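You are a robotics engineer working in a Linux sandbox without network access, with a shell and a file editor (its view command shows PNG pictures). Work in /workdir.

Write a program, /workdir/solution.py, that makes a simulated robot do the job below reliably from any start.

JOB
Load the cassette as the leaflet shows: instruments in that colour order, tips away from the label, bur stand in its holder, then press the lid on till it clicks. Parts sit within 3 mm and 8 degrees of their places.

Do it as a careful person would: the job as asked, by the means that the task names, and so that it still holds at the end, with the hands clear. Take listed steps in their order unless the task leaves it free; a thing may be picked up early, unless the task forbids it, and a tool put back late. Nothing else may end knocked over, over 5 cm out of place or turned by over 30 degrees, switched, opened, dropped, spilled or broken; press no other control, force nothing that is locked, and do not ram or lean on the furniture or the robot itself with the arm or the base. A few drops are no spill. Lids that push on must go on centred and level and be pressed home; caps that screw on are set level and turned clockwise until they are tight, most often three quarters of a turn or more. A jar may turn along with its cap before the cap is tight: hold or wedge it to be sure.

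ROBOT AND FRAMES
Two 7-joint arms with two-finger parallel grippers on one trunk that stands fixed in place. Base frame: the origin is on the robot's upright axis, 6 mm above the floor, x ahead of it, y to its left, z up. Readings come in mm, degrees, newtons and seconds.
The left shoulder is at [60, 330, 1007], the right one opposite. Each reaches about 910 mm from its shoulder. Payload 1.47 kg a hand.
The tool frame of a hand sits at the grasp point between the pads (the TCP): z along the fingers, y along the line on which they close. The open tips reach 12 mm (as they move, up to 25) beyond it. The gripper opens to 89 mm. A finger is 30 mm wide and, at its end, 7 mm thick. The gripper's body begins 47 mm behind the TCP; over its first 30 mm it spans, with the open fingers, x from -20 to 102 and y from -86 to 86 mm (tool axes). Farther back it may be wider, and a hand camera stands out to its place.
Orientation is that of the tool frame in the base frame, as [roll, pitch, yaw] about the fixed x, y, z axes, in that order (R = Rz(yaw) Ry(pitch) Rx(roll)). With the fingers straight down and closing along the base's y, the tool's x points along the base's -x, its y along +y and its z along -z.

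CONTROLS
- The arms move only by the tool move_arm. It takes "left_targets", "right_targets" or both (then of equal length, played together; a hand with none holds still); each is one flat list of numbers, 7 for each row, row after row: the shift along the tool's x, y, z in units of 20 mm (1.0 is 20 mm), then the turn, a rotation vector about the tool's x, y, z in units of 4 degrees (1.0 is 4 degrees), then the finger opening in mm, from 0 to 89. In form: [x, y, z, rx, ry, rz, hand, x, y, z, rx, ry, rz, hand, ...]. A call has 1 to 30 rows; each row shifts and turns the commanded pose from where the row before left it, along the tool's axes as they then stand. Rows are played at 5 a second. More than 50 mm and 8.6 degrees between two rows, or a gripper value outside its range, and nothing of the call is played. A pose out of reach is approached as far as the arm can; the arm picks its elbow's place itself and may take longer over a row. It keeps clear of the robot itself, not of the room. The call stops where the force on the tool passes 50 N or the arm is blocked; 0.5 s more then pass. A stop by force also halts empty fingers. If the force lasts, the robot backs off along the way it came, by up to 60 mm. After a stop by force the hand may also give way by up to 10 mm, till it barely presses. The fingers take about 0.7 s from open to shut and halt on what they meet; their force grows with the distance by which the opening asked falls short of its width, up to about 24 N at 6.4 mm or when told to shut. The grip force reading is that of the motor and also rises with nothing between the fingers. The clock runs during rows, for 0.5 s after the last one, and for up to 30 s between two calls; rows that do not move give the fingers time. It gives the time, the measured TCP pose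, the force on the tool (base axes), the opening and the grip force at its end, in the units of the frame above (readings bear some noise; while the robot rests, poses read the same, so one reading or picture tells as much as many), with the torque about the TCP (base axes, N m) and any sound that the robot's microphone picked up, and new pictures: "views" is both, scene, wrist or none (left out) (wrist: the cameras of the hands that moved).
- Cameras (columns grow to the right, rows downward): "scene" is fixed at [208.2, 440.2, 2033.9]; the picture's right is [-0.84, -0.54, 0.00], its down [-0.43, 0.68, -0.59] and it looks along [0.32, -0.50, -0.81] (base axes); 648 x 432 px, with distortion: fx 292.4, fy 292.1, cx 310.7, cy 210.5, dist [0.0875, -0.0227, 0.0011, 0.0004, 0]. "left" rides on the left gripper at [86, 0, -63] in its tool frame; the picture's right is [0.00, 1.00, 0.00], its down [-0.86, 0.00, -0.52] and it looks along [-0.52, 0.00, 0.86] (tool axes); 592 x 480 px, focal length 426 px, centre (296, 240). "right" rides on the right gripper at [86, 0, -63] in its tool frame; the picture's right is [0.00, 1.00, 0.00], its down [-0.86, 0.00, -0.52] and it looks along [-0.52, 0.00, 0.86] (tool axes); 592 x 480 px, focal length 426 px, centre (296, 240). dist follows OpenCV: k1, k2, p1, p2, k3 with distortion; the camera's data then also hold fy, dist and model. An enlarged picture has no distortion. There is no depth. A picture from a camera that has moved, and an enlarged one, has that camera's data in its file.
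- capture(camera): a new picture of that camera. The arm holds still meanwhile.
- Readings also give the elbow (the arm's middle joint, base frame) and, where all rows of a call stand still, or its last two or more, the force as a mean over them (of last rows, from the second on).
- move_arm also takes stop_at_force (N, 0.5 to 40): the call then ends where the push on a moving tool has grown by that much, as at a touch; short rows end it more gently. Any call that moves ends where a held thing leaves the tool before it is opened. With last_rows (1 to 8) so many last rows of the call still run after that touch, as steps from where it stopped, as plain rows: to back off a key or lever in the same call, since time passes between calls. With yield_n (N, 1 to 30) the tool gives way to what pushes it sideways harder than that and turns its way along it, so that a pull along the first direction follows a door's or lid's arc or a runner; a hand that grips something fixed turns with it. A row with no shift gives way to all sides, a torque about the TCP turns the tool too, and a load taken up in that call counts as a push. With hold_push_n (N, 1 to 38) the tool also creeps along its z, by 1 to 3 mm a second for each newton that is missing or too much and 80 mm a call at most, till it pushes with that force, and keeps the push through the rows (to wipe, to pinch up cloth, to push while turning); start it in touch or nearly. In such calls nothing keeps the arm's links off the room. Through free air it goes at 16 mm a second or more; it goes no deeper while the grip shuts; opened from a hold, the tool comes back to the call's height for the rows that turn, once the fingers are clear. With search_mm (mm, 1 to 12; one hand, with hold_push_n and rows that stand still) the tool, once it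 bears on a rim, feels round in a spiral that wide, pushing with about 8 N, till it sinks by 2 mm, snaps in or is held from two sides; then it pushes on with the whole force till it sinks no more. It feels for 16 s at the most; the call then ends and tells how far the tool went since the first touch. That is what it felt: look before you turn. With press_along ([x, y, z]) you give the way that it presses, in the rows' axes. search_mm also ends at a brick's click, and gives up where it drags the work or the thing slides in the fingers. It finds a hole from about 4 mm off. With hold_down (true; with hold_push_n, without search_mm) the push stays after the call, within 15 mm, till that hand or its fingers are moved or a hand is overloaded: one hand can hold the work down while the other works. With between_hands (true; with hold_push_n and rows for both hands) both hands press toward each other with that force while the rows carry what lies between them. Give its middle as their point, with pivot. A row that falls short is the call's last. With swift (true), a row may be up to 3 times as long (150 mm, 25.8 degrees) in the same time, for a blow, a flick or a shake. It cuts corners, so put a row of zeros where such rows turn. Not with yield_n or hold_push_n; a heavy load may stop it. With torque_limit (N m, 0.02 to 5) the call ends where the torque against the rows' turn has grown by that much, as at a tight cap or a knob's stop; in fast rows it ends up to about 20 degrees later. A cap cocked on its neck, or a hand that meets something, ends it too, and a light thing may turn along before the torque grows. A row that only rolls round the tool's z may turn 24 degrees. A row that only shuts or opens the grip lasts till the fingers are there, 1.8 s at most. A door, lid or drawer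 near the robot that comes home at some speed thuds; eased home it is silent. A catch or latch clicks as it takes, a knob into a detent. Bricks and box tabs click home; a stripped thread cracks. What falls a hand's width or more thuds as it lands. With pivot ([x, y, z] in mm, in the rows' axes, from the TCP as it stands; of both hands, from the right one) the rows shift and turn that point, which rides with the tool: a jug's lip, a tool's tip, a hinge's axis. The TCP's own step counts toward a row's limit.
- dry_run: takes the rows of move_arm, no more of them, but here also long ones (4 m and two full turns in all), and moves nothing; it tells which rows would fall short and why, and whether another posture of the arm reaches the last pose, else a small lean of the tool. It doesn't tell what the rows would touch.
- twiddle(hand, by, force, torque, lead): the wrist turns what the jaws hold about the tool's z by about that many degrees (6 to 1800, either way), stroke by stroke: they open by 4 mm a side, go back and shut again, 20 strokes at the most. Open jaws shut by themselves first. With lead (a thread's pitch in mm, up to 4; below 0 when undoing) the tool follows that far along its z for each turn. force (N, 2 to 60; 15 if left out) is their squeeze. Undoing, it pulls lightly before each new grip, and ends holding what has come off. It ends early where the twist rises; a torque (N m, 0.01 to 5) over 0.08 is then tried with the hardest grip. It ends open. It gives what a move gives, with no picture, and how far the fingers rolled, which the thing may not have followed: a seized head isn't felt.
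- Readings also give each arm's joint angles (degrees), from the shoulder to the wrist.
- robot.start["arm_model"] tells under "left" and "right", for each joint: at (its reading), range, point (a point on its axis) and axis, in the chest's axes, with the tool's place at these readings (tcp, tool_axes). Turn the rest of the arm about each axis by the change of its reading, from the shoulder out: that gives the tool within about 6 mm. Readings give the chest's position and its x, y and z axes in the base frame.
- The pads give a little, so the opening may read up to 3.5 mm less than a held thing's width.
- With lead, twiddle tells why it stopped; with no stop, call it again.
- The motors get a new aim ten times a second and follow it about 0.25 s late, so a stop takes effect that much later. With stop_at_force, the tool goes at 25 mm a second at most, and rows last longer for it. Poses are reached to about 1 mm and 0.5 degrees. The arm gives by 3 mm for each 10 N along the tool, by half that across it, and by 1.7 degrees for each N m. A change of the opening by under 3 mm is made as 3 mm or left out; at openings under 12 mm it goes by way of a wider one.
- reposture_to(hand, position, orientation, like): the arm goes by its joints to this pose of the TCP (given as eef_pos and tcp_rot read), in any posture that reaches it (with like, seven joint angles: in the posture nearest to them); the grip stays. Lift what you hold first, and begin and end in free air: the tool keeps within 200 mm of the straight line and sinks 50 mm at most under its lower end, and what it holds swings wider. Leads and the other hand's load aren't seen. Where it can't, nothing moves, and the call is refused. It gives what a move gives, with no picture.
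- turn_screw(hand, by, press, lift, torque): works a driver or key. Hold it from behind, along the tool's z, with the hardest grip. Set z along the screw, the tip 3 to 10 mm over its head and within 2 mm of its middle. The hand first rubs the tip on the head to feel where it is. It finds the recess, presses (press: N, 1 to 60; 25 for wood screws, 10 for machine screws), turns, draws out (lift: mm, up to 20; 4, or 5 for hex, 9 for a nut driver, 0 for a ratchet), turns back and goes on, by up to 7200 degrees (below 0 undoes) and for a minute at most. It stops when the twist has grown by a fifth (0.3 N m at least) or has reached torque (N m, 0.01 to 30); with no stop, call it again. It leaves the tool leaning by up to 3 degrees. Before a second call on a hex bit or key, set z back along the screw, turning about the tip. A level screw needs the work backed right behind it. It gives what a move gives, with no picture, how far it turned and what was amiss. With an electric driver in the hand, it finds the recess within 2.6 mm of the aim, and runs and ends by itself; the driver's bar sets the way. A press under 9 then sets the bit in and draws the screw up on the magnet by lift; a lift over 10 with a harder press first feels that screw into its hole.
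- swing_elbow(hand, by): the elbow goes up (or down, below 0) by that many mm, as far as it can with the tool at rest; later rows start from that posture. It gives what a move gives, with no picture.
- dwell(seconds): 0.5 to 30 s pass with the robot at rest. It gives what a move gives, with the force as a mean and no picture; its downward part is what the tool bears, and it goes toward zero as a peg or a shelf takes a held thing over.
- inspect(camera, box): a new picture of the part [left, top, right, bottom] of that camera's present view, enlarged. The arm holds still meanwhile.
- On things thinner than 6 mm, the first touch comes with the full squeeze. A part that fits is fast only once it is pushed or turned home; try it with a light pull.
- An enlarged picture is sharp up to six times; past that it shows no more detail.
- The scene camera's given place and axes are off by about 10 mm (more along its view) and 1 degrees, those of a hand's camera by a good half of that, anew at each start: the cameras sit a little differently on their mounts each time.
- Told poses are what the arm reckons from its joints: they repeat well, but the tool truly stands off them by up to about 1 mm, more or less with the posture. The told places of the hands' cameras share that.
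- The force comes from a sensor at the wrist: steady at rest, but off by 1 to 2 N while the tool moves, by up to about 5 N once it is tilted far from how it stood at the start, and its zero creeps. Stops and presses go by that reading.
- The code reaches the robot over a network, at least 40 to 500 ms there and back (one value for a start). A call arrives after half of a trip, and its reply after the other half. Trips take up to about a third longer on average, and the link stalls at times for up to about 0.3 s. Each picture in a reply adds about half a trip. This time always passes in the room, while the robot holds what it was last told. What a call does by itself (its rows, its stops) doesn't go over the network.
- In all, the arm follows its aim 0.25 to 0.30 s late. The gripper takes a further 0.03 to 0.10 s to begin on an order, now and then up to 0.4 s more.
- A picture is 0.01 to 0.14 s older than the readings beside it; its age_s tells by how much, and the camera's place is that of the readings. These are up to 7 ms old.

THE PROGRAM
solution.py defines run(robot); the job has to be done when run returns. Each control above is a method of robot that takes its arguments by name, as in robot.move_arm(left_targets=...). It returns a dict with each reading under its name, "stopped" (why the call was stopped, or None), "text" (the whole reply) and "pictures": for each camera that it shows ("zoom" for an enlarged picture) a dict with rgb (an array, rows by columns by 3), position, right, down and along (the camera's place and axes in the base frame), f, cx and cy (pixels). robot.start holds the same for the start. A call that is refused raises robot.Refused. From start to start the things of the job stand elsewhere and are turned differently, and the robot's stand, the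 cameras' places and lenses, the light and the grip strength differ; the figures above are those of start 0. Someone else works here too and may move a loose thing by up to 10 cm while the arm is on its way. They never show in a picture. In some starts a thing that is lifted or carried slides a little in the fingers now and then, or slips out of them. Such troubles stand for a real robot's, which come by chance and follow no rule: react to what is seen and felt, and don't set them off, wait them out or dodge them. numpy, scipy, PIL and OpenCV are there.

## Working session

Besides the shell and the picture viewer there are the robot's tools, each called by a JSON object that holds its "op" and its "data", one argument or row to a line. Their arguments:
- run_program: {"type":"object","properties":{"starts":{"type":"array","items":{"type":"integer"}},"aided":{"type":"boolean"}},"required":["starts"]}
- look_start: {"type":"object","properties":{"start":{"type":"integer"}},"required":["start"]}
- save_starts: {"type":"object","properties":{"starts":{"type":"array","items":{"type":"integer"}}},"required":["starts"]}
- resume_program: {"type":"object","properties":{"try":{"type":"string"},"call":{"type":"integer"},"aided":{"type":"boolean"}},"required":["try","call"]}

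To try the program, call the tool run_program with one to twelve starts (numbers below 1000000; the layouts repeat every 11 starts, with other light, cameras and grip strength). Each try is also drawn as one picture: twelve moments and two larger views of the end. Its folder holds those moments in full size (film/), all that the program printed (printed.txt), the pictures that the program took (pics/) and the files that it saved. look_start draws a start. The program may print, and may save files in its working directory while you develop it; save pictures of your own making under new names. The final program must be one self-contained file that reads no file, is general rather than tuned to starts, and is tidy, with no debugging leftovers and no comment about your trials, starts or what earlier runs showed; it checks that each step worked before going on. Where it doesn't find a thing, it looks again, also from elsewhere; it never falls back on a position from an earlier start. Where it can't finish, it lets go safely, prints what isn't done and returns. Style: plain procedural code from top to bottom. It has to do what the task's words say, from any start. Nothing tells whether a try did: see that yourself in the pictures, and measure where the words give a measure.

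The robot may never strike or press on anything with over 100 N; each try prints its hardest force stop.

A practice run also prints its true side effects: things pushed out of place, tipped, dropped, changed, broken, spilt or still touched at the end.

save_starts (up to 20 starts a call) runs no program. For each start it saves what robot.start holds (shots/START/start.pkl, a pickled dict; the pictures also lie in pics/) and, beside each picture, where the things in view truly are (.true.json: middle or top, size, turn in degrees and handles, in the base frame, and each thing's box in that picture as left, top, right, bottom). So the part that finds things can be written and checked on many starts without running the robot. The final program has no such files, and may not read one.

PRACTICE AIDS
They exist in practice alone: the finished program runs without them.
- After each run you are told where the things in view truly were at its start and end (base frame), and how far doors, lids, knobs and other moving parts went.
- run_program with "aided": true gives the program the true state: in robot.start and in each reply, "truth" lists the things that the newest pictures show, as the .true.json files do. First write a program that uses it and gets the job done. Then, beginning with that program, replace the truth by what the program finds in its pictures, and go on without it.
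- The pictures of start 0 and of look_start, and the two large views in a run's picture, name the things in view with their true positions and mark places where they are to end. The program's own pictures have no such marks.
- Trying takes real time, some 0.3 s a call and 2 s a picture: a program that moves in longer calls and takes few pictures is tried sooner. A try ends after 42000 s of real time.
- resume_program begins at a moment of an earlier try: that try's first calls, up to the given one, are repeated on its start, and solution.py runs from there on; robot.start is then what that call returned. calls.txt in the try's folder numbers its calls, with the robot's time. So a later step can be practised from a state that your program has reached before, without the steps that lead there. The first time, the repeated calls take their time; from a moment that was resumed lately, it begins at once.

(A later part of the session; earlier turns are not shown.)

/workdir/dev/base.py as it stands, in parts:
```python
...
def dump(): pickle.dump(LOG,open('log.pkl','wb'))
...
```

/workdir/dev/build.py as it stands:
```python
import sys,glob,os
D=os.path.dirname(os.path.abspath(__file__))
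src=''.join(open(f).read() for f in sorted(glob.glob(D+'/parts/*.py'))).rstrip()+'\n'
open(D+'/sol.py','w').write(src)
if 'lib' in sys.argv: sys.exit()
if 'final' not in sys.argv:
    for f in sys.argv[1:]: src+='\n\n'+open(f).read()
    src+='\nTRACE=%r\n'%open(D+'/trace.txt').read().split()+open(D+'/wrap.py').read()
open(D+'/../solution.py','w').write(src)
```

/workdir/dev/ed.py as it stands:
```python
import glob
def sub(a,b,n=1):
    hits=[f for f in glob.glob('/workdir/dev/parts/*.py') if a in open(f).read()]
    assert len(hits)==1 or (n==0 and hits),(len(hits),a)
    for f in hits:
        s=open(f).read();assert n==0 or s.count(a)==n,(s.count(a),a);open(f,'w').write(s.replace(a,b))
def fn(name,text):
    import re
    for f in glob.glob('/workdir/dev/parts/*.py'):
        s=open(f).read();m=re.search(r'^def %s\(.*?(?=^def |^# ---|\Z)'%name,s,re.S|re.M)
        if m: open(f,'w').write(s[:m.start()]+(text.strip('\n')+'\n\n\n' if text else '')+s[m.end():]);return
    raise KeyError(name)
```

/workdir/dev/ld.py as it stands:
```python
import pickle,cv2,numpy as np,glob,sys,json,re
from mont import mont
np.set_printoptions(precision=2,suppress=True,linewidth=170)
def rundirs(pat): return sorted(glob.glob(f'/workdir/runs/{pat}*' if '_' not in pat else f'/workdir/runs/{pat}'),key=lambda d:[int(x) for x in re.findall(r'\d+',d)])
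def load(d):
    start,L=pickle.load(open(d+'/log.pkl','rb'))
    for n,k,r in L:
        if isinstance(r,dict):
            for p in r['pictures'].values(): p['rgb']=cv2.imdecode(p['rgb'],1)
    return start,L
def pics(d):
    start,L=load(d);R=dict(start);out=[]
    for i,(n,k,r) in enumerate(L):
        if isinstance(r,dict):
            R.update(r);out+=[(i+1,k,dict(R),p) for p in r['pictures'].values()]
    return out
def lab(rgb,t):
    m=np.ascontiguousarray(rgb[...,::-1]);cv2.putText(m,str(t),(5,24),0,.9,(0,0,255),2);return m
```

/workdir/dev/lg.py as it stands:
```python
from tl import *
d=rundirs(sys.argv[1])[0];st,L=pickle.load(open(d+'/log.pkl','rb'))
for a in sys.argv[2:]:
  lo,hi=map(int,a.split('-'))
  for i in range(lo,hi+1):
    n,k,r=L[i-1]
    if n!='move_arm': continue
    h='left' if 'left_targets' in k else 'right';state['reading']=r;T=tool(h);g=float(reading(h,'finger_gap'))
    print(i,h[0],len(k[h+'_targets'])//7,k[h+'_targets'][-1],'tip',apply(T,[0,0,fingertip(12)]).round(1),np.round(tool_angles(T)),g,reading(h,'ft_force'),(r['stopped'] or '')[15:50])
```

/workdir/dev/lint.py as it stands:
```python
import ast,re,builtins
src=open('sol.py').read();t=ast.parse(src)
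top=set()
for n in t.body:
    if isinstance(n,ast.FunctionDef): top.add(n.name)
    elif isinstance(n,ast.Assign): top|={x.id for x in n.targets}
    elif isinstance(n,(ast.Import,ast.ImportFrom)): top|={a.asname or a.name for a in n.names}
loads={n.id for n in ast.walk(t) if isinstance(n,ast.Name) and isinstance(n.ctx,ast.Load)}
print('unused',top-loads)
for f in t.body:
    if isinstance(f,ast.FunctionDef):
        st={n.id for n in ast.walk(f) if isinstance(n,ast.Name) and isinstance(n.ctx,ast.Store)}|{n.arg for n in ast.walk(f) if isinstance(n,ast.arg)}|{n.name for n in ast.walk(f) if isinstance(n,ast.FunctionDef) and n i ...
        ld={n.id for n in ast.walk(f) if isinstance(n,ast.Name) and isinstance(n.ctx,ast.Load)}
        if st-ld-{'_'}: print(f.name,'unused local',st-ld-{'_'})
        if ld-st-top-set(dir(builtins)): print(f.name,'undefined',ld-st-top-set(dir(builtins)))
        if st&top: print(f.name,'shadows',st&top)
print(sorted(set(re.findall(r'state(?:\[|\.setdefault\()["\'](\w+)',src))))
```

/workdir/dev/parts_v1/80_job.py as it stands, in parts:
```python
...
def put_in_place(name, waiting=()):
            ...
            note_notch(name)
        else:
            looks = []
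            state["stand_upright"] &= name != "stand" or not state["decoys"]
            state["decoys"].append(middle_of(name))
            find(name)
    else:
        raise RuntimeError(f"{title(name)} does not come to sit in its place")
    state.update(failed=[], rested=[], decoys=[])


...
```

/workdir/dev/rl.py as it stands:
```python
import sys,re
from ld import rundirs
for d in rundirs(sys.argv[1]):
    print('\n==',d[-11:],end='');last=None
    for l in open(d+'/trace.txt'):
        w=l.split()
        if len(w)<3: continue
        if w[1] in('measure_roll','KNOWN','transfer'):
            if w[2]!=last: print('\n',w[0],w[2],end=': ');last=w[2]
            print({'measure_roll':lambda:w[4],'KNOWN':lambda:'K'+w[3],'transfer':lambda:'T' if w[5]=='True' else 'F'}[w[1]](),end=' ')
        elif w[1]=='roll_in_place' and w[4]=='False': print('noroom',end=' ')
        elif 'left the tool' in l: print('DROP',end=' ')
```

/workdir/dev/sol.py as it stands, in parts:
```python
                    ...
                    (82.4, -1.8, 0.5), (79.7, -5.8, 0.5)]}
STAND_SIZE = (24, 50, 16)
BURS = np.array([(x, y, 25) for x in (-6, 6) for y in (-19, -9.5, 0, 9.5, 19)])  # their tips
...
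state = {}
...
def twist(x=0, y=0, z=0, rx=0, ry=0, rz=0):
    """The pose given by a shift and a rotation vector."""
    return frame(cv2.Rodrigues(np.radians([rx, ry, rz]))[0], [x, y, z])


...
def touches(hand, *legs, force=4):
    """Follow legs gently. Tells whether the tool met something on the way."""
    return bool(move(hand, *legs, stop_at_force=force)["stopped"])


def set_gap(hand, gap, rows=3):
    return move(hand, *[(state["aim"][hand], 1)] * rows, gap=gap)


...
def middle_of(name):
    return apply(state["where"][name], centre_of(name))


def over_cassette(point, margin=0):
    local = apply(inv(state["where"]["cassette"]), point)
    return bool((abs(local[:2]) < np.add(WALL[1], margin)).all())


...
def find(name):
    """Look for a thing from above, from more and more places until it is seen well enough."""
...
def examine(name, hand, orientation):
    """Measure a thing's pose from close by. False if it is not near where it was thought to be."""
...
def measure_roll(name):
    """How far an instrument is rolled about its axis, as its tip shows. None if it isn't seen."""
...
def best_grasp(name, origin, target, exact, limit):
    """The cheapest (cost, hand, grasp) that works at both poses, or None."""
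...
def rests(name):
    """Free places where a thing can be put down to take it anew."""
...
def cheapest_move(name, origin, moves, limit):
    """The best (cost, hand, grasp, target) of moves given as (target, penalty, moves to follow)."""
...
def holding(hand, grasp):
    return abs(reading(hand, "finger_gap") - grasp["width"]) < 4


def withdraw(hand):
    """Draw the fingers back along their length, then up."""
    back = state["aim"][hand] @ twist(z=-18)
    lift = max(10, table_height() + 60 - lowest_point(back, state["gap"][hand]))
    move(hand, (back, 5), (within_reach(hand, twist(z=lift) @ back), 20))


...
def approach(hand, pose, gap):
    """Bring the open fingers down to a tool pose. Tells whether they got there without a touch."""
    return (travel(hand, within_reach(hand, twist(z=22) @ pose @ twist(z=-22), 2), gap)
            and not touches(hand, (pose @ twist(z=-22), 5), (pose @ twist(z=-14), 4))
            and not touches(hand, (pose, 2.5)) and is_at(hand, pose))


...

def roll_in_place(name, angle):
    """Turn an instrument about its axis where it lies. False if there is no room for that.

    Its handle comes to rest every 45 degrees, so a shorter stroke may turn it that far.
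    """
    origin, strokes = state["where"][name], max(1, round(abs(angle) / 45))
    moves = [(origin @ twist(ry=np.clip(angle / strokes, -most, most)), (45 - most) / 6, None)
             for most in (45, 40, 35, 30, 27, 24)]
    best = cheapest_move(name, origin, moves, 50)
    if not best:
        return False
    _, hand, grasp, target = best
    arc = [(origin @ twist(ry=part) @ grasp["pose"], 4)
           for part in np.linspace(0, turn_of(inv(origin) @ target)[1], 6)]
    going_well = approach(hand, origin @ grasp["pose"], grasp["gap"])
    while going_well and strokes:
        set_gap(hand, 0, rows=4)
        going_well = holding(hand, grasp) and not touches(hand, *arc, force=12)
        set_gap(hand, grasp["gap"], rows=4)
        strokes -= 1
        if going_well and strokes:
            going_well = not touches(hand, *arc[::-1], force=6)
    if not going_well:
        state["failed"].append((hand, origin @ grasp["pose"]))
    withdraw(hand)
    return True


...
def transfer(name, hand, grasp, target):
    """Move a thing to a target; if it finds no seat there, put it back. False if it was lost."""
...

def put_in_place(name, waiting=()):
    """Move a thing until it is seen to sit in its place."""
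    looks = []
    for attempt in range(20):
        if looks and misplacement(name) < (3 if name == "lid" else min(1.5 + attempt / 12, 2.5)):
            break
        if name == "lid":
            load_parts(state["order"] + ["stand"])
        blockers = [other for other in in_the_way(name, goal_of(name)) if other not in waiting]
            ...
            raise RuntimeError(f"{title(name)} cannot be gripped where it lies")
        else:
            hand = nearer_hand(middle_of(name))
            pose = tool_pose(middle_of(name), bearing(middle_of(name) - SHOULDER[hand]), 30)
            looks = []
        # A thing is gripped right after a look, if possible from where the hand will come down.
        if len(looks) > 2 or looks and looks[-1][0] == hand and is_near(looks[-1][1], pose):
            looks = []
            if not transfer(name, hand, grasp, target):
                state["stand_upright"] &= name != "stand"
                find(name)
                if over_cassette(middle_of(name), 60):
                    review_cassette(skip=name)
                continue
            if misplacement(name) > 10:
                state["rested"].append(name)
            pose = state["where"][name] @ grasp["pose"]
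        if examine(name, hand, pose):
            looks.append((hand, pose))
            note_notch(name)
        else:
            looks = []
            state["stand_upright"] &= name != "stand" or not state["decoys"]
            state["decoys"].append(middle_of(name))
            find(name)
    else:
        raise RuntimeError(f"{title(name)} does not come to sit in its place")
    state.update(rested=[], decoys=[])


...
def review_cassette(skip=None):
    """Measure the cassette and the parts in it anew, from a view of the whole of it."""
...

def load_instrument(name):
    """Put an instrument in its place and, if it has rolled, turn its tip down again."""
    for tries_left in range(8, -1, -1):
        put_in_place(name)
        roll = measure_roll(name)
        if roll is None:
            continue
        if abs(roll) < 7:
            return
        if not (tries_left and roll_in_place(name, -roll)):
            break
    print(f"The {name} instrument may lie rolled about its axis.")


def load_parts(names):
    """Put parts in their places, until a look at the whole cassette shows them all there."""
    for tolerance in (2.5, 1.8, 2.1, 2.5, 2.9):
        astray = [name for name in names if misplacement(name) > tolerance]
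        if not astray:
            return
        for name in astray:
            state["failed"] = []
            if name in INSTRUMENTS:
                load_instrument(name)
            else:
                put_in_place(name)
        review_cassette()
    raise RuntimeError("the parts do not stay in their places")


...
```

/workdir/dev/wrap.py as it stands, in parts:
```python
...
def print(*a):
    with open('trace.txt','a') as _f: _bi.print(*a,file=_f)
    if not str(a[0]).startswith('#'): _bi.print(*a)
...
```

{"op": "run_program", "data": {
  "starts": [102,103,104,105],
  "aided": true
}}

```text
start 102: the program ran to its end; ended at 2068 s after 1024 calls; force stops 0; side effects: none; picture: runs/039_start102/film.png
truly, at the start (base frame, mm): open instrument cassette middle [696.0, -94.0, 754.0], turned -111.0 degrees; blue mouth mirror middle [697.0, -398.0, 756.0], turned 174.0 degrees; yellow dental probe middle [605.0, -388.0, 756.0], turned -6.0 degrees; green gum probe middle [759.0, -405.0, 756.0], turned 174.0 degrees; orange spoon excavator middle [543.0, -381.0, 757.0], turned 174.0 degrees; red filling plugger middle [636.0, -393.0, 757.0], turned -6.0 degrees; purple ball burnisher middle [728.0, -403.0, 757.0], turned -6.0 degrees; pink hand scaler middle [574.0, -385.0, 757.0], turned 174.0 degrees; black cement spatula middle [667.0, -395.0, 757.0], turned 174.0 degrees; gold bur stand middle [803.0, -409.0, 753.0], turned -6.0 degrees; cassette lid middle [736.0, 234.0, 756.0], turned -6.0 degrees; white instrument board middle [676.0, -396.0, 747.0], turned -96.0 degrees; blue lid board middle [736.0, 234.0, 742.0], turned -96.0 degrees
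truly, at the end (base frame, mm): open instrument cassette middle [697.0, -92.0, 754.0], turned -111.0 degrees; blue mouth mirror middle [734.0, 10.0, 755.0], turned -111.0 degrees; yellow dental probe middle [725.0, -14.0, 755.0], turned -111.0 degrees; green gum probe middle [716.0, -37.0, 755.0], turned -111.0 degrees; orange spoon excavator middle [707.0, -61.0, 756.0], turned -110.0 degrees; red filling plugger middle [696.0, -84.0, 756.0], turned -111.0 degrees; purple ball burnisher middle [689.0, -107.0, 756.0], turned -111.0 degrees; pink hand scaler middle [681.0, -131.0, 756.0], turned -111.0 degrees; black cement spatula middle [672.0, -154.0, 756.0], turned -111.0 degrees; gold bur stand middle [660.0, -189.0, 756.0], turned 70.0 degrees; cassette lid middle [697.0, -92.0, 776.0], turned 69.0 degrees; white instrument board middle [676.0, -396.0, 747.0], turned -96.0 degrees; teal t-shirt middle [846.0, 615.0, 739.0], its own corners (two of the hem, then the upper outer ends) [[586.0, 433.0, 739.0], [587.0, 798.0, 740.0], [973.0, 889.0, 740.0], [972.0, 340.0, 740.0]], the middle of its top edge [1070.0, 614.0, 739.0], 100% lying open
The blue instrument may lie rolled about its axis.
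The cassette is loaded and its lid has clicked home.
END t 2068.2 calls 1024 cpu 190

start 103: the program ran to its end; ended at 1927 s after 1030 calls; force stops 0; side effects: none; picture: runs/039_start103/film.png
truly, at the start (base frame, mm): open instrument cassette middle [696.0, -103.0, 749.0], turned -95.0 degrees; blue mouth mirror middle [716.0, -396.0, 751.0], turned 173.0 degrees; yellow dental probe middle [624.0, -385.0, 752.0], turned -7.0 degrees; green gum probe middle [777.0, -404.0, 752.0], turned 173.0 degrees; orange spoon excavator middle [562.0, -376.0, 752.0], turned 173.0 degrees; red filling plugger middle [654.0, -390.0, 752.0], turned -7.0 degrees; purple ball burnisher middle [747.0, -402.0, 752.0], turned -7.0 degrees; pink hand scaler middle [593.0, -381.0, 752.0], turned 173.0 degrees; black cement spatula middle [685.0, -392.0, 752.0], turned 173.0 degrees; gold bur stand middle [831.0, -350.0, 749.0], turned -173.0 degrees; cassette lid middle [742.0, 190.0, 751.0], turned 6.0 degrees; white instrument board middle [694.0, -394.0, 743.0], turned -97.0 degrees; blue lid board middle [742.0, 190.0, 737.0], turned -84.0 degrees
truly, at the end (base frame, mm): open instrument cassette middle [697.0, -102.0, 749.0], turned -95.0 degrees; blue mouth mirror middle [706.0, 6.0, 750.0], turned -95.0 degrees; yellow dental probe middle [704.0, -19.0, 751.0], turned -95.0 degrees; green gum probe middle [702.0, -44.0, 751.0], turned -95.0 degrees; orange spoon excavator middle [698.0, -68.0, 751.0], turned -95.0 degrees; red filling plugger middle [694.0, -93.0, 751.0], turned -95.0 degrees; purple ball burnisher middle [693.0, -118.0, 751.0], turned -95.0 degrees; pink hand scaler middle [692.0, -143.0, 751.0], turned -95.0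 degrees; black cement spatula middle [688.0, -169.0, 751.0], turned -95.0 degrees; gold bur stand middle [687.0, -206.0, 752.0], turned 85.0 degrees; cassette lid middle [697.0, -102.0, 771.0], turned 85.0 degrees; white instrument board middle [694.0, -394.0, 743.0], turned -97.0 degrees; teal t-shirt middle [892.0, 570.0, 734.0], its own corners (two of the hem, then the upper outer ends) [[623.0, 400.0, 734.0], [641.0, 765.0, 735.0], [1032.0, 838.0, 735.0], [1005.0, 289.0, 735.0]], the middle of its top edge [1115.0, 559.0, 734.0], 100% lying open
The cassette is loaded and its lid has clicked home.
END t 1927.1 calls 1030 cpu 177

start 104: the program ran to its end; ended at 2039 s after 995 calls; force stops 0; side effects: none; picture: runs/039_start104/film.png
truly, at the start (base frame, mm): open instrument cassette middle [688.0, 0.0, 760.0], turned -103.0 degrees; blue mouth mirror middle [703.0, -309.0, 763.0], turned -179.0 degrees; yellow dental probe middle [610.0, -311.0, 763.0], turned 1.0 degrees; green gum probe middle [765.0, -308.0, 763.0], turned -179.0 degrees; orange spoon excavator middle [548.0, -311.0, 763.0], turned -179.0 degrees; red filling plugger middle [641.0, -312.0, 763.0], turned 1.0 degrees; purple ball burnisher middle [734.0, -310.0, 763.0], turned 1.0 degrees; pink hand scaler middle [579.0, -311.0, 763.0], turned -179.0 degrees; black cement spatula middle [672.0, -309.0, 763.0], turned -179.0 degrees; gold bur stand middle [809.0, -307.0, 760.0], turned 1.0 degrees; cassette lid middle [721.0, 324.0, 762.0], turned -17.0 degrees
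truly, at the end (base frame, mm): open instrument cassette middle [687.0, -5.0, 760.0], turned -104.0 degrees; blue mouth mirror middle [712.0, 100.0, 762.0], turned -104.0 degrees; yellow dental probe middle [707.0, 76.0, 762.0], turned -104.0 degrees; green gum probe middle [699.0, 52.0, 762.0], turned -104.0 degrees; orange spoon excavator middle [692.0, 28.0, 762.0], turned -104.0 degrees; red filling plugger middle [688.0, 3.0, 762.0], turned -104.0 degrees; purple ball burnisher middle [681.0, -21.0, 762.0], turned -104.0 degrees; pink hand scaler middle [677.0, -46.0, 762.0], turned -104.0 degrees; black cement spatula middle [669.0, -71.0, 762.0], turned -104.0 degrees; gold bur stand middle [661.0, -107.0, 763.0], turned 76.0 degrees; cassette lid middle [687.0, -5.0, 783.0], turned -104.0 degrees; white instrument board middle [681.0, -309.0, 754.0], turned -89.0 degrees; blue lid board middle [721.0, 324.0, 748.0], turned -107.0 degrees; teal t-shirt middle [861.0, 717.0, 746.0], its own corners (two of the hem, then the upper outer ends) [[599.0, 539.0, 745.0], [605.0, 904.0, 746.0], [993.0, 990.0, 746.0], [984.0, 441.0, 746.0]], the middle of its top edge [1085.0, 713.0, 745.0], 100% lying open
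The green instrument may lie rolled about its axis.
The cassette is loaded and its lid has clicked home.
END t 2039.0 calls 995 cpu 174

start 105: the program ran to its end; ended at 1760 s after 838 calls; force stops 0; side effects: none; picture: runs/039_start105/film.png
truly, at the start (base frame, mm): open instrument cassette middle [682.0, 16.0, 763.0], turned 172.0 degrees; blue mouth mirror middle [730.0, -242.0, 766.0], turned 176.0 degrees; yellow dental probe middle [637.0, -235.0, 766.0], turned -4.0 degrees; green gum probe middle [792.0, -246.0, 766.0], turned 176.0 degrees; orange spoon excavator middle [575.0, -230.0, 766.0], turned 176.0 degrees; red filling plugger middle [668.0, -239.0, 766.0], turned -4.0 degrees; purple ball burnisher middle [761.0, -245.0, 766.0], turned -4.0 degrees; pink hand scaler middle [606.0, -233.0, 766.0], turned 176.0 degrees; black cement spatula middle [699.0, -239.0, 766.0], turned 176.0 degrees; gold bur stand middle [919.0, -246.0, 759.0], turned 75.0 degrees; cassette lid middle [707.0, 343.0, 765.0], turned -6.0 degrees; white instrument board middle [708.0, -240.0, 757.0], turned -94.0 degrees
truly, at the end (base frame, mm): open instrument cassette middle [678.0, 16.0, 763.0], turned 172.0 degrees; blue mouth mirror middle [786.0, 0.0, 765.0], turned 172.0 degrees; yellow dental probe middle [761.0, 5.0, 765.0], turned 172.0 degrees; green gum probe middle [736.0, 7.0, 765.0], turned 172.0 degrees; orange spoon excavator middle [711.0, 12.0, 766.0], turned 172.0 degrees; red filling plugger middle [687.0, 18.0, 765.0], turned 172.0 degrees; purple ball burnisher middle [662.0, 19.0, 765.0], turned 172.0 degrees; pink hand scaler middle [637.0, 21.0, 765.0], turned 172.0 degrees; black cement spatula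 middle [611.0, 26.0, 765.0], turned 172.0 degrees; gold bur stand middle [576.0, 30.0, 766.0], turned 172.0 degrees; cassette lid middle [678.0, 16.0, 786.0], turned -8.0 degrees; blue lid board middle [707.0, 343.0, 751.0], turned -96.0 degrees; teal t-shirt middle [839.0, 732.0, 749.0], its own corners (two of the hem, then the upper outer ends) [[586.0, 540.0, 748.0], [573.0, 905.0, 749.0], [956.0, 1011.0, 749.0], [976.0, 463.0, 749.0]], the middle of its top edge [1063.0, 741.0, 748.0], 100% lying open; white instrument board middle [708.0, -240.0, 757.0], turned -94.0 degrees
The orange instrument may lie rolled about its axis.
The cassette is loaded and its lid has clicked home.
END t 1759.8 calls 838 cpu 146
```

```bash
cd /workdir/dev; python3 rl.py 039; echo; python3 ev.py 039
```

```text
== 39_start102
 #64 blue: T K90.0 69 45 45 45 45 45 45 45 45 
 #298 yellow: T K-135.0 -138 -57 -45 -18 0 
 #438 green: T K135.0 78 21 -6 
 #532 orange: T K90.0 48 18 -3 
 #618 red: T K-90.0 -45 -18 0 
 #704 purple: T K-45.0 -42 0 
 #765 pink: T K-135.0 -90 -48 0 
 #859 black: T K135.0 69 24 0 
 #955 orange: T 3 
 #986 stand: T 
 #1012 lid: T 
== 39_start103
 #64 blue: T K-90.0 T -24 0 
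 #148 yellow: T K45.0 30 9 -3 
 #230 green: T K90.0 T 48 15 3 
 #331 orange: T K45.0 30 T 9 T -15 6 
 #464 red: T T K-135.0 T -117 -12 3 
 #592 purple: T K180.0 T 96 48 -6 
 #705 pink: T K135.0 T 105 T T 45 15 0 
 #865 black: T K90.0 T 45 15 0 
 #968 stand: T 
 #989 pink: T 3 
 #1018 lid: T 
== 39_start104
 #60 blue: T K45.0 30 0 
 #123 yellow: T K45.0 30 0 
 #186 green: T K135.0 72 T 48 48 48 39 42 45 48 48 
 #441 orange: T K-135.0 -135 T -66 -51 -24 3 
 #608 red: T K45.0 30 0 
 #669 purple: T K90.0 48 12 -3 
 #755 pink: T K180.0 96 33 3 
 #853 black: T K135.0 78 T 27 0 
 #964 stand: T 
 #983 lid: T 
== 39_start105
 #60 blue: T noroom K90.0 12 0 
 #117 yellow: T noroom K180.0 3 
 #151 green: T K135.0 63 45 0 
 #245 orange: T K90.0 45 36 45 45 51 51 51 45 45 
 #467 red: T K45.0 42 0 
 #530 purple: T T K45.0 48 0 
 #613 pink: T K90.0 75 15 0 
 #706 black: T K45.0 30 3 
 #768 stand: F T T 
 #826 lid: T 
039_start102 blu(-0.5,-0.9,-1;-1,0) yel(0.1,-0.5,-1;-1,0) gre(-0.2,-0.9,-1;-1,0) ora(0.5,0.1,0;0,0) red(0.9,-1.7,0;-1,0) pur(-0.2,-0.3,0;-1,0) pin(0.1,-0.9,0;-1,0) bla(-0.2,-1.3,0;-1,0) sta(-0.2,-0.8,-0;0,0) lid(0.0,0.0,0;-1,0) #1020snap | END t 2068.2 calls 1024 cpu 190
039_start103 blu(-0.4,-1.1,-1;0,0) yel(-0.3,-0.2,0;0,0) gre(-0.2,0.1,0;0,0) ora(-0.9,-0.7,0;0,0) red(-0.7,-1.8,0;0,0) pur(-0.7,-0.5,0;0,0) pin(-0.7,-0.7,0;0,0) bla(0.5,-2.2,0;0,0) sta(0.5,-0.3,0;0,0) lid(-0.0,-0.0,0;0,0) #1026snap | END t 1927.1 calls 1030 cpu 177
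039_start104 blu(0.1,-1.8,0;0,0) yel(-0.4,-0.2,0;0,0) gre(-0.2,-2.0,0;0,0) ora(-0.2,-1.8,0;0,0) red(0.0,1.0,0;0,0) pur(-0.0,0.1,0;0,0) pin(0.2,1.0,0;0,0) bla(1.4,-0.6,0;0,0) sta(1.3,0.1,0;0,0) lid(0.0,0.0,1;0,0) #991snap | END t 2039.0 calls 995 cpu 174
039_start105 blu(-1.2,1.4,0;-0,0) yel(-0.7,0.3,0;-0,0) gre(-0.7,1.7,0;-0,0) ora(-0.2,1.1,1;-0,0) red(-0.7,-1.2,0;-0,0) pur(-0.7,1.2,0;-0,0) pin(-0.7,1.0,0;-0,0) bla(0.7,-0.5,0;-0,0) sta(-1.0,-0.2,0;-0,0) lid(0.0,0.0,1;-0,0) #834snap | END t 1759.8 calls 838 cpu 146
```

```bash
cd /workdir/dev; cat > /tmp/e.py <<'E'
import sys;sys.path.insert(0,'/workdir/dev')
from ed import *
sub('''STAND_SIZE = (24''','''ROLL_STROKE = 45  # a rolled handle comes to rest after each such turn
STAND_SIZE = (24''')
fn('roll_in_place','''
def roll_in_place(name, angle):
    """Turn an instrument about its axis, stroke by stroke. False if there is no room for that."""
    origin, strokes = state["where"][name], max(1, round(abs(angle) / ROLL_STROKE))
    stroke = np.clip(angle / strokes, -ROLL_STROKE, ROLL_STROKE)
    best = best_grasp(name, origin, origin @ twist(ry=stroke), exact=True, limit=15)
    if not best:
        return False
    _, hand, grasp = best
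    arc = [(origin @ twist(ry=part) @ grasp["pose"], 4) for part in np.linspace(0, stroke, 6)]
    going_well = approach(hand, origin @ grasp["pose"], grasp["gap"])
    while going_well and strokes:
        set_gap(hand, 0, rows=4)
        going_well = holding(hand, grasp) and not touches(hand, *arc, force=12)
        set_gap(hand, grasp["gap"], rows=4)
        strokes -= 1
        if going_well and strokes:
            going_well = not touches(hand, *arc[::-1], force=6)
    if not going_well:
        state["failed"].append((hand, origin @ grasp["pose"]))
    withdraw(hand)
    return True
''')
fn('load_instrument','''
def move_aside(name):
    """Move an instrument to a notch that has room to roll it. Tells whether it lies there."""
    moves = [(rest, 0, [(rest @ twist(ry=ROLL_STROKE), 0, None)]) for rest in rests(name)]
    best = cheapest_move(name, state["where"][name], moves, 30)
    if not best:
        return False
    _, hand, grasp, rest = best
    return transfer(name, hand, grasp, rest) and examine(name, hand, rest @ grasp["pose"])


def load_instrument(name):
    """Put an instrument in its place and, if it has rolled, turn its tip down again."""
    for tries_left in range(5, -1, -1):
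        put_in_place(name)
        roll = measure_roll(name)
        if roll is None:
            continue
        if abs(roll) < 7:
            return
        if tries_left and not roll_in_place(name, -roll) and move_aside(name):
            roll_in_place(name, -roll)
    print(f"The {name} instrument may lie rolled about its axis.")
''')
# the search for a lost thing belongs to the transfer
sub('''            if not transfer(name, hand, grasp, target):
                state["stand_upright"] &= name != "stand"
                find(name)
                if over_cassette(middle_of(name), 60):
                    review_cassette(skip=name)
                continue
''','''            if not relocate(name, hand, grasp, target):
                continue
''')
sub('return transfer(name, hand, grasp, rest) and','return relocate(name, hand, grasp, rest) and')
sub('''def put_in_place(name''','''def relocate(name, hand, grasp, target):
    """Transfer a thing. False if it was lost; then it is sought, with what it may have hit."""
    if transfer(name, hand, grasp, target):
        return True
    state["stand_upright"] &= name != "stand"
    find(name)
    if over_cassette(middle_of(name), 60):
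        review_cassette(skip=name)
    return False


def put_in_place(name''')
sub('state.update(rested=[], decoys=[])','state.update(failed=[], rested=[], decoys=[])')
sub('''            state["failed"] = []
''','')
sub('''    if not going_well:
        state["failed"].append((hand, origin @ grasp["pose"]))
    withdraw''','''    withdraw''')
E
python3 /tmp/e.py; cat > x_known.py <<'E'
_li=load_instrument;_done=set();_rng=np.random.default_rng()
def load_instrument(name):
    if name not in _done:
        _done.add(name);put_in_place(name)
        a=45.*_rng.choice([-3,-2,-1,1,2,3,4]);print('#%d KNOWN'%len(_LOG),name,a,roll_in_place(name,a) or move_aside(name) and roll_in_place(name,a))
    _li(name)
_tmx=tip_matches;_TM=[]
def tip_matches(name,picture,pose,rolls):
    _TM.append((len(_LOG),name,pose));_pk.dump(_TM,open('tips.pkl','wb'))
    return _tmx(name,picture,pose,rolls)
E
echo move_aside >> trace.txt; sed -i "s/print('noroom',end=' ')/print('n',end=' ')\n        elif w[1]=='move_aside' and w[4]=='False': print('NOASIDE',end=' ')/" rl.py; python3 build.py x_known.py; python3 lint.py; awk 'length>100' sol.py
```

```text
unused {'run'}
['aim', 'board', 'clicked', 'decoys', 'failed', 'gap', 'grasps', 'lid_place', 'mount', 'notches', 'order', 'reading', 'rested', 'robot', 'stand_upright', 'to_do', 'where']
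```

{"op": "run_program", "data": {
  "starts": [104,105,106,107],
  "aided": true
}}

```text
start 104: the program ran to its end; ended at 2358 s after 1182 calls; force stops 0; side effects: none; picture: runs/040_start104/film.png
truly, at the start (base frame, mm): open instrument cassette middle [688.0, 0.0, 760.0], turned -103.0 degrees; blue mouth mirror middle [703.0, -309.0, 763.0], turned -179.0 degrees; yellow dental probe middle [610.0, -311.0, 763.0], turned 1.0 degrees; green gum probe middle [765.0, -308.0, 763.0], turned -179.0 degrees; orange spoon excavator middle [548.0, -311.0, 763.0], turned -179.0 degrees; red filling plugger middle [641.0, -312.0, 763.0], turned 1.0 degrees; purple ball burnisher middle [734.0, -310.0, 763.0], turned 1.0 degrees; pink hand scaler middle [579.0, -311.0, 763.0], turned -179.0 degrees; black cement spatula middle [672.0, -309.0, 763.0], turned -179.0 degrees; gold bur stand middle [809.0, -307.0, 760.0], turned 1.0 degrees; cassette lid middle [721.0, 324.0, 762.0], turned -17.0 degrees
truly, at the end (base frame, mm): open instrument cassette middle [687.0, -3.0, 760.0], turned -104.0 degrees; blue mouth mirror middle [713.0, 102.0, 762.0], turned -104.0 degrees; yellow dental probe middle [707.0, 78.0, 762.0], turned -104.0 degrees; green gum probe middle [701.0, 54.0, 762.0], turned -104.0 degrees; orange spoon excavator middle [693.0, 29.0, 762.0], turned -104.0 degrees; red filling plugger middle [687.0, 5.0, 762.0], turned -104.0 degrees; purple ball burnisher middle [682.0, -19.0, 762.0], turned -104.0 degrees; pink hand scaler middle [677.0, -44.0, 762.0], turned -104.0 degrees; black cement spatula middle [671.0, -68.0, 762.0], turned 76.0 degrees; gold bur stand middle [663.0, -104.0, 763.0], turned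 76.0 degrees; cassette lid middle [687.0, -3.0, 783.0], turned -104.0 degrees; white instrument board middle [680.0, -309.0, 754.0], turned -89.0 degrees; blue lid board middle [721.0, 324.0, 748.0], turned -107.0 degrees; teal t-shirt middle [861.0, 717.0, 746.0], its own corners (two of the hem, then the upper outer ends) [[599.0, 539.0, 745.0], [605.0, 904.0, 746.0], [993.0, 990.0, 746.0], [984.0, 441.0, 746.0]], the middle of its top edge [1085.0, 713.0, 745.0], 100% lying open
The cassette is loaded and its lid has clicked home.
END t 2357.4 calls 1182 cpu 140

start 105: the program ran to its end; ended at 3623 s after 1694 calls; force stops 0; side effects: none; picture: runs/040_start105/film.png
truly, at the start (base frame, mm): open instrument cassette middle [682.0, 16.0, 763.0], turned 172.0 degrees; blue mouth mirror middle [730.0, -242.0, 766.0], turned 176.0 degrees; yellow dental probe middle [637.0, -235.0, 766.0], turned -4.0 degrees; green gum probe middle [792.0, -246.0, 766.0], turned 176.0 degrees; orange spoon excavator middle [575.0, -230.0, 766.0], turned 176.0 degrees; red filling plugger middle [668.0, -239.0, 766.0], turned -4.0 degrees; purple ball burnisher middle [761.0, -245.0, 766.0], turned -4.0 degrees; pink hand scaler middle [606.0, -233.0, 766.0], turned 176.0 degrees; black cement spatula middle [699.0, -239.0, 766.0], turned 176.0 degrees; gold bur stand middle [919.0, -246.0, 759.0], turned 75.0 degrees; cassette lid middle [707.0, 343.0, 765.0], turned -6.0 degrees; white instrument board middle [708.0, -240.0, 757.0], turned -94.0 degrees
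truly, at the end (base frame, mm): open instrument cassette middle [709.0, 55.0, 763.0], turned 171.0 degrees; blue mouth mirror middle [816.0, 39.0, 765.0], turned 171.0 degrees; yellow dental probe middle [791.0, 42.0, 765.0], turned 171.0 degrees; green gum probe middle [766.0, 46.0, 765.0], turned 171.0 degrees; orange spoon excavator middle [742.0, 50.0, 765.0], turned 171.0 degrees; red filling plugger middle [717.0, 55.0, 765.0], turned 171.0 degrees; purple ball burnisher middle [692.0, 60.0, 765.0], turned 172.0 degrees; pink hand scaler middle [667.0, 61.0, 765.0], turned 171.0 degrees; black cement spatula middle [643.0, 65.0, 765.0], turned 171.0 degrees; gold bur stand middle [607.0, 71.0, 766.0], turned 171.0 degrees; cassette lid middle [709.0, 55.0, 786.0], turned -9.0 degrees; blue lid board middle [707.0, 343.0, 751.0], turned -96.0 degrees; teal t-shirt middle [839.0, 732.0, 749.0], its own corners (two of the hem, then the upper outer ends) [[586.0, 540.0, 748.0], [573.0, 905.0, 749.0], [956.0, 1011.0, 749.0], [976.0, 463.0, 749.0]], the middle of its top edge [1063.0, 741.0, 748.0], 100% lying open; white instrument board middle [707.0, -240.0, 757.0], turned -94.0 degrees
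The blue instrument may lie rolled about its axis.
The yellow instrument may lie rolled about its axis.
The cassette is loaded and its lid has clicked home.
END t 3622.6 calls 1694 cpu 220

start 106: the program ran to its end; ended at 2236 s after 1069 calls; force stops 0; side effects: none; picture: runs/040_start106/film.png
truly, at the start (base frame, mm): open instrument cassette middle [729.0, -64.0, 753.0], turned -78.0 degrees; blue mouth mirror middle [719.0, -351.0, 755.0], turned 175.0 degrees; yellow dental probe middle [627.0, -342.0, 756.0], turned -5.0 degrees; green gum probe middle [781.0, -356.0, 756.0], turned 175.0 degrees; orange spoon excavator middle [565.0, -336.0, 756.0], turned 175.0 degrees; red filling plugger middle [658.0, -347.0, 756.0], turned -5.0 degrees; purple ball burnisher middle [750.0, -355.0, 756.0], turned -5.0 degrees; pink hand scaler middle [596.0, -339.0, 756.0], turned 175.0 degrees; black cement spatula middle [689.0, -348.0, 756.0], turned 175.0 degrees; gold bur stand middle [912.0, -380.0, 749.0], turned -148.0 degrees; cassette lid middle [750.0, 234.0, 755.0], turned -4.0 degrees; white instrument board middle [698.0, -348.0, 747.0], turned -95.0 degrees; blue lid board middle [750.0, 234.0, 741.0], turned -94.0 degrees
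truly, at the end (base frame, mm): open instrument cassette middle [729.0, -63.0, 753.0], turned -78.0 degrees; blue mouth mirror middle [707.0, 43.0, 754.0], turned -78.0 degrees; yellow dental probe middle [712.0, 19.0, 755.0], turned -78.0 degrees; green gum probe middle [717.0, -6.0, 755.0], turned -78.0 degrees; orange spoon excavator middle [721.0, -31.0, 755.0], turned -78.0 degrees; red filling plugger middle [726.0, -55.0, 755.0], turned -78.0 degrees; purple ball burnisher middle [730.0, -80.0, 755.0], turned -78.0 degrees; pink hand scaler middle [736.0, -105.0, 755.0], turned -78.0 degrees; black cement spatula middle [743.0, -129.0, 755.0], turned 102.0 degrees; gold bur stand middle [749.0, -164.0, 756.0], turned 102.0 degrees; cassette lid middle [729.0, -63.0, 775.0], turned -78.0 degrees; white instrument board middle [696.0, -348.0, 747.0], turned -95.0 degrees; teal t-shirt middle [884.0, 635.0, 738.0], its own corners (two of the hem, then the upper outer ends) [[621.0, 457.0, 738.0], [627.0, 822.0, 739.0], [1016.0, 907.0, 739.0], [1006.0, 358.0, 739.0]], the middle of its top edge [1108.0, 631.0, 738.0], 100% lying open
The cassette is loaded and its lid has clicked home.
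END t 2235.9 calls 1069 cpu 140

start 107: the program ran to its end; ended at 2576 s after 1274 calls; force stops 0; side effects: none; picture: runs/040_start107/film.png
truly, at the start (base frame, mm): open instrument cassette middle [687.0, 14.0, 765.0], turned -26.0 degrees; blue mouth mirror middle [701.0, -274.0, 767.0], turned 175.0 degrees; yellow dental probe middle [609.0, -266.0, 767.0], turned -5.0 degrees; green gum probe middle [763.0, -280.0, 767.0], turned 175.0 degrees; orange spoon excavator middle [547.0, -259.0, 768.0], turned 175.0 degrees; red filling plugger middle [639.0, -270.0, 768.0], turned -5.0 degrees; purple ball burnisher middle [732.0, -279.0, 768.0], turned -5.0 degrees; pink hand scaler middle [578.0, -263.0, 768.0], turned 175.0 degrees; black cement spatula middle [670.0, -271.0, 768.0], turned 175.0 degrees; gold bur stand middle [808.0, -312.0, 765.0], turned 176.0 degrees; cassette lid middle [752.0, 301.0, 767.0], turned -11.0 degrees; white instrument board middle [679.0, -272.0, 759.0], turned -95.0 degrees
truly, at the end (base frame, mm): open instrument cassette middle [689.0, 14.0, 765.0], turned -27.0 degrees; blue mouth mirror middle [592.0, 61.0, 766.0], turned -27.0 degrees; yellow dental probe middle [614.0, 51.0, 766.0], turned -27.0 degrees; green gum probe middle [637.0, 39.0, 766.0], turned -27.0 degrees; orange spoon excavator middle [658.0, 27.0, 767.0], turned -27.0 degrees; red filling plugger middle [681.0, 15.0, 767.0], turned -27.0 degrees; purple ball burnisher middle [703.0, 4.0, 767.0], turned -27.0 degrees; pink hand scaler middle [727.0, -6.0, 767.0], turned -27.0 degrees; black cement spatula middle [749.0, -17.0, 767.0], turned 153.0 degrees; gold bur stand middle [782.0, -33.0, 768.0], turned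 153.0 degrees; cassette lid middle [689.0, 14.0, 787.0], turned -27.0 degrees; white instrument board middle [680.0, -272.0, 759.0], turned -95.0 degrees; teal t-shirt middle [890.0, 690.0, 750.0], its own corners (two of the hem, then the upper outer ends) [[621.0, 522.0, 750.0], [640.0, 886.0, 751.0], [1031.0, 958.0, 751.0], [1003.0, 409.0, 751.0]], the middle of its top edge [1114.0, 678.0, 750.0], 100% lying open; blue lid board middle [752.0, 301.0, 753.0], turned -101.0 degrees
The cassette is loaded and its lid has clicked home.
END t 2575.9 calls 1274 cpu 203
```

```bash
cd /workdir/dev; python3 rl.py 040; echo; python3 ev.py 040
```

```text
== 40_start104
 #60 blue: T n T K-90.0 T -90 n T T 3 
 #191 yellow: T n T K180.0 T -180 n T T 0 
 #338 green: T n T K135.0 T 135 n T T 0 
 #483 orange: T n T K-90.0 T -96 n T T 3 
 #620 red: T n T K-90.0 T -90 n T T 0 
 #747 purple: T n T K180.0 T -177 n T T 0 
 #890 pink: T n T K-90.0 T -123 n T T 3 
 #1021 black: T n T K90.0 T -90 n T T 3 
 #1150 stand: T 
 #1169 lid: T 
== 40_start105
 #63 blue: T T n T K45.0 T 63 n T T 12 n T T 18 n T T 12 n T T 12 n T T 15 
 #433 yellow: T n T K45.0 T 57 n DROP F NOASIDE T -72 n T T -18 n T T 15 n DROP F NOASIDE T -87 n T T 18 
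 #761 green: T n T K180.0 T -180 n T T 15 3 
 #933 orange: T n T K-90.0 T -138 n T T 0 
 #1076 red: T n T K-45.0 T -45 n T T 0 
 #1202 purple: T T n T K135.0 T 129 n T T 6 DROP 
 #1361 pink: F T n T K-135.0 T 93 n T T -3 
 #1516 black: T n T K45.0 T 51 n T T 0 
 #1644 stand: T T 
 #1682 lid: T 
== 40_start106
 #60 blue: T n T K-135.0 T -135 n T T 0 
 #206 yellow: T n T K-45.0 T -48 n T T 0 
 #331 green: T n DROP F NOASIDE K45.0 T -135 n T T 3 
 #453 orange: T n DROP F NOASIDE K135.0 15 -3 
 #521 red: T n T K-135.0 T -135 n T T 0 
 #656 purple: T n T K-90.0 T -96 n T T 3 
 #783 pink: T n T K-90.0 T -93 n T T 12 0 
 #931 black: T n T K180.0 T 0 
 #1013 stand: T T 
 #1057 lid: T 
== 40_start107
 #61 blue: T n T K180.0 T -180 n T T 0 
 #212 yellow: T n T K180.0 T -180 n T T 0 
 #364 green: T n T K135.0 T 135 n T T 0 
 #511 orange: T n T K180.0 T -180 n T T -180 n T T -3 
 #704 red: T n T K135.0 T 138 n T T 9 0 
 #863 purple: T n T K90.0 T 90 n T T -6 
 #992 pink: T n T K-45.0 T -48 n T T 3 
 #1113 black: T n T K-90.0 T 87 n T T 3 
 #1244 stand: T 
 #1263 lid: T 
040_start104 blu(-0.2,-0.9,0;0,0) yel(-0.4,-0.2,0;0,0) gre(-0.7,-0.1,0;0,0) ora(0.5,-0.6,0;0,0) red(0.3,0.0,0;0,0) pur(-0.3,1.1,0;0,0) pin(0.2,1.0,0;0,0) bla(-0.1,1.1,0;-180,0)!! sta(-0.2,1.8,0;0,0) lid(-0.0,0.0,1;0,0) #1177snap | END t 2357.4 calls 1182 cpu 140
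040_start105 blu(-0.2,-0.9,0;-0,0) yel(-0.0,0.6,0;-0,0) gre(0.3,0.5,0;-0,0) ora(-0.4,1.3,0;-0,0) red(0.1,0.8,0;-0,0) pur(0.6,-0.3,0;1,0) pin(0.4,1.1,0;-0,0) bla(-0.2,0.9,0;-0,0) sta(-0.8,0.1,0;-0,0) lid(0.0,-0.0,1;-0,0) #497DROP #650DROP #1360DROP #1690snap | END t 3622.6 calls 1694 cpu 220
040_start106 blu(-0.3,0.7,-1;-0,0) yel(-0.7,1.1,0;-0,0) gre(-0.2,0.7,0;-0,0) ora(0.0,0.4,0;-0,0) red(-0.5,0.7,0;-0,0) pur(-0.2,-0.6,0;-0,0) pin(0.5,-1.5,0;-0,0) bla(0.5,0.4,0;180,0)!! sta(-1.1,-1.6,0;-0,0) lid(0.0,0.0,0;-0,0) #341DROP #462DROP #1065snap | END t 2235.9 calls 1069 cpu 140
040_start107 blu(0.2,-2.2,-1;0,0) yel(-0.6,-0.6,-1;0,0) gre(0.3,-0.9,-1;0,0) ora(-0.5,-1.0,0;0,0) red(0.4,-0.7,0;0,0) pur(0.0,-0.5,0;0,0) pin(0.9,-0.0,0;0,0) bla(0.5,0.2,0;-180,0)!! sta(0.2,0.4,0;0,0) lid(0.0,0.0,0;0,0) #1270snap | END t 2575.9 calls 1274 cpu 203
```

```bash
cd /workdir/dev; cat > /tmp/e.py <<'E'
import sys;sys.path.insert(0,'/workdir/dev')
from ed import *
sub('exact=True, limit=15)','exact=True, limit=40)')
sub('stroke by stroke. False if there is no room for that."""','stroke by stroke. False if there is too little room."""')
sub('''            going_well = not touches(hand, *arc[::-1], force=6)
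    withdraw(hand)
    return True''','''            going_well = not touches(hand, *arc[::-1], force=6)
    withdraw(hand)
    return going_well''')
sub('cheapest_move(name, state["where"][name], moves, 30)','cheapest_move(name, state["where"][name], moves, 50)')
E
python3 /tmp/e.py; python3 build.py; python3 lint.py; awk 'length>100' sol.py; grep -E "plan blue|plan yellow" ../runs/040_start105/trace.txt | cut -c1-200 | head -8; python3 lg.py 040_start105 205-235
```

```text
unused {'run'}
['aim', 'board', 'clicked', 'decoys', 'failed', 'gap', 'grasps', 'lid_place', 'mount', 'notches', 'order', 'reading', 'rested', 'robot', 'stand_upright', 'to_do', 'where']
#42 plan blue -> (right, {pose:<5.3 0.8 19.9 168.0 -15.0 -90.0>, width:12, gap:17.50, exact:True, cost:0.76}, <788.8 1.3 765.2 0.0 0.0 172.5>)  [0.0s]
#46 plan blue -> (right, {pose:<6.6 0.4 18.3 174.0 -20.0 -90.0>, width:12, gap:17.50, exact:True, cost:0.56}, <788.8 1.3 765.2 0.0 0.0 172.5>)  [0.0s]
#68 plan blue -> None  [0.6s]
#85 plan blue -> (right, {pose:<9.9 1.3 21.2 -162.0 25.0 90.0>, width:12, gap:17.50, exact:True, cost:6.18}, <818.0 37.9 765.7 0.0 0.0 171.2>)  [0.0s]
#89 plan blue -> (right, {pose:<7.6 3.1 20.8 -148.0 20.0 90.0>, width:12, gap:17.50, exact:True, cost:5.87}, <818.0 37.9 765.7 0.0 0.0 171.2>)  [0.0s]
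#127 plan blue -> (left, {pose:<7.7 -0.8 21.2 -168.0 -20.0 -90.0>, width:12, gap:17.50, exact:True, cost:3.35}, <817.6 37.7 765.3 0.0 0.0 171.2>)  [0.0s]
#131 plan blue -> (left, {pose:<7.7 -0.8 21.2 -168.0 -20.0 -90.0>, width:12, gap:17.50, exact:True, cost:3.35}, <817.7 37.9 765.4 0.0 0.0 171.2>)  [0.0s]
#179 plan blue -> (left, {pose:<7.7 -0.8 21.2 -168.0 -20.0 -90.0>, width:12, gap:17.50, exact:True, cost:3.35}, <817.9 37.6 765.5 0.0 0.0 171.2>)  [0.0s]
206 r 12 89.0 tip [771.  -29.  831.1] [122.  -6. -25.] 88.3 [-0.3  0.5 -0.2] 
209 r 29 89.0 tip [ 559.  -579.3  955.7] [-30.  -0.  -0.] 88.3 [-0.6  0.5 -0.1] 
210 l 24 17.5 tip [809.5  39.1 804.5] [-101.   12.   20.] 17.5 [ 0.4 -0.3  0.3] 
211 l 8 17.5 tip [812.4  37.4 775. ] [-101.   11.   20.] 17.5 [ 0.4 -0.2  0. ] 
212 l 6 17.5 tip [817.4  33.8 763.2] [-101.   12.   20.] 17.5 [ 0.2 -0.1  0. ] 
213 l 4 0.0 tip [817.7  34.  763.4] [-101.   12.   20.] 12.5 [ 1.  -0.4 -0.1] 
214 l 8 0.0 tip [817.2  33.4 795.9] [-101.   12.   20.] 12.5 [ 0.  -0.4 -0.6] 
215 l 12 0.0 tip [644.7  61.3 797.6] [-101.   12.   20.] 12.5 [ 0.2 -0.3 -0.3] 
217 l 7 0.0 tip [644.3  60.7 772.3] [-101.   12.   20.] 12.5 [ 0.3 -0.5 -0.2] 
218 l 14 0.0 tip [645.2  60.7 763.4] [-101.   11.   20.] 12.5 [ 0.2 -0.1  0.7] 14 (left hand): the force on the to
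219 l 4 16.5 tip [644.5  61.5 763.7] [-101.   11.   20.] 16.1 [ 0.2 -0.4  0.2] 
220 l 6 16.5 tip [638.8  65.4 814.6] [-101.   11.   20.] 16.1 [ 0.  -0.5 -0.1] 
221 l 3 89.0 tip [688.8  88.3 822.6] [-101.   11.   20.] 88.8 [ 0.  -0.7  0.4] 
223 l 3 89.0 tip [628.7  97.7 823. ] [-101.   11.   20.] 88.8 [ 0.3 -0.3 -0.1] 
225 l 5 17.5 tip [643.3  64.6 803.1] [-99.   0.   5.] 17.3 [-0.2 -0.4  0.5] 
226 l 7 17.5 tip [644.3  65.1 771.6] [-99.   0.   5.] 17.3 [-0.2 -0.1 -0.1] 
227 l 6 17.5 tip [645.5  65.6 757.7] [-99.   0.   5.] 17.3 [ 0.  -0.6  0. ] 
228 l 4 0.0 tip [645.4  65.3 757.9] [-99.   0.   5.] 12.0 [-0.2 -0.4  0.1] 
229 l 6 0.0 tip [643.5  64.8 758.4] [-99.  -0.  -7.] 12.0 [ 0.4 -0.5 -0.1] 
230 l 4 17.5 tip [643.5  64.8 758.3] [-99.  -0.  -7.] 17.5 [ 0.  -0.3  0.1] 
231 l 6 17.5 tip [645.5  63.9 808.9] [-99.  -0.  -7.] 17.5 [ 0.  -0.5 -0.3] 
232 l 6 89.0 tip [688.4  88.6 823.6] [-101.   12.   20.] 88.3 [ 0.3 -0.3  0. ] 
234 l 3 89.0 tip [628.5  97.4 823.2] [-101.   12.   20.] 88.3 [ 0.3 -0.5  0.1] 
```

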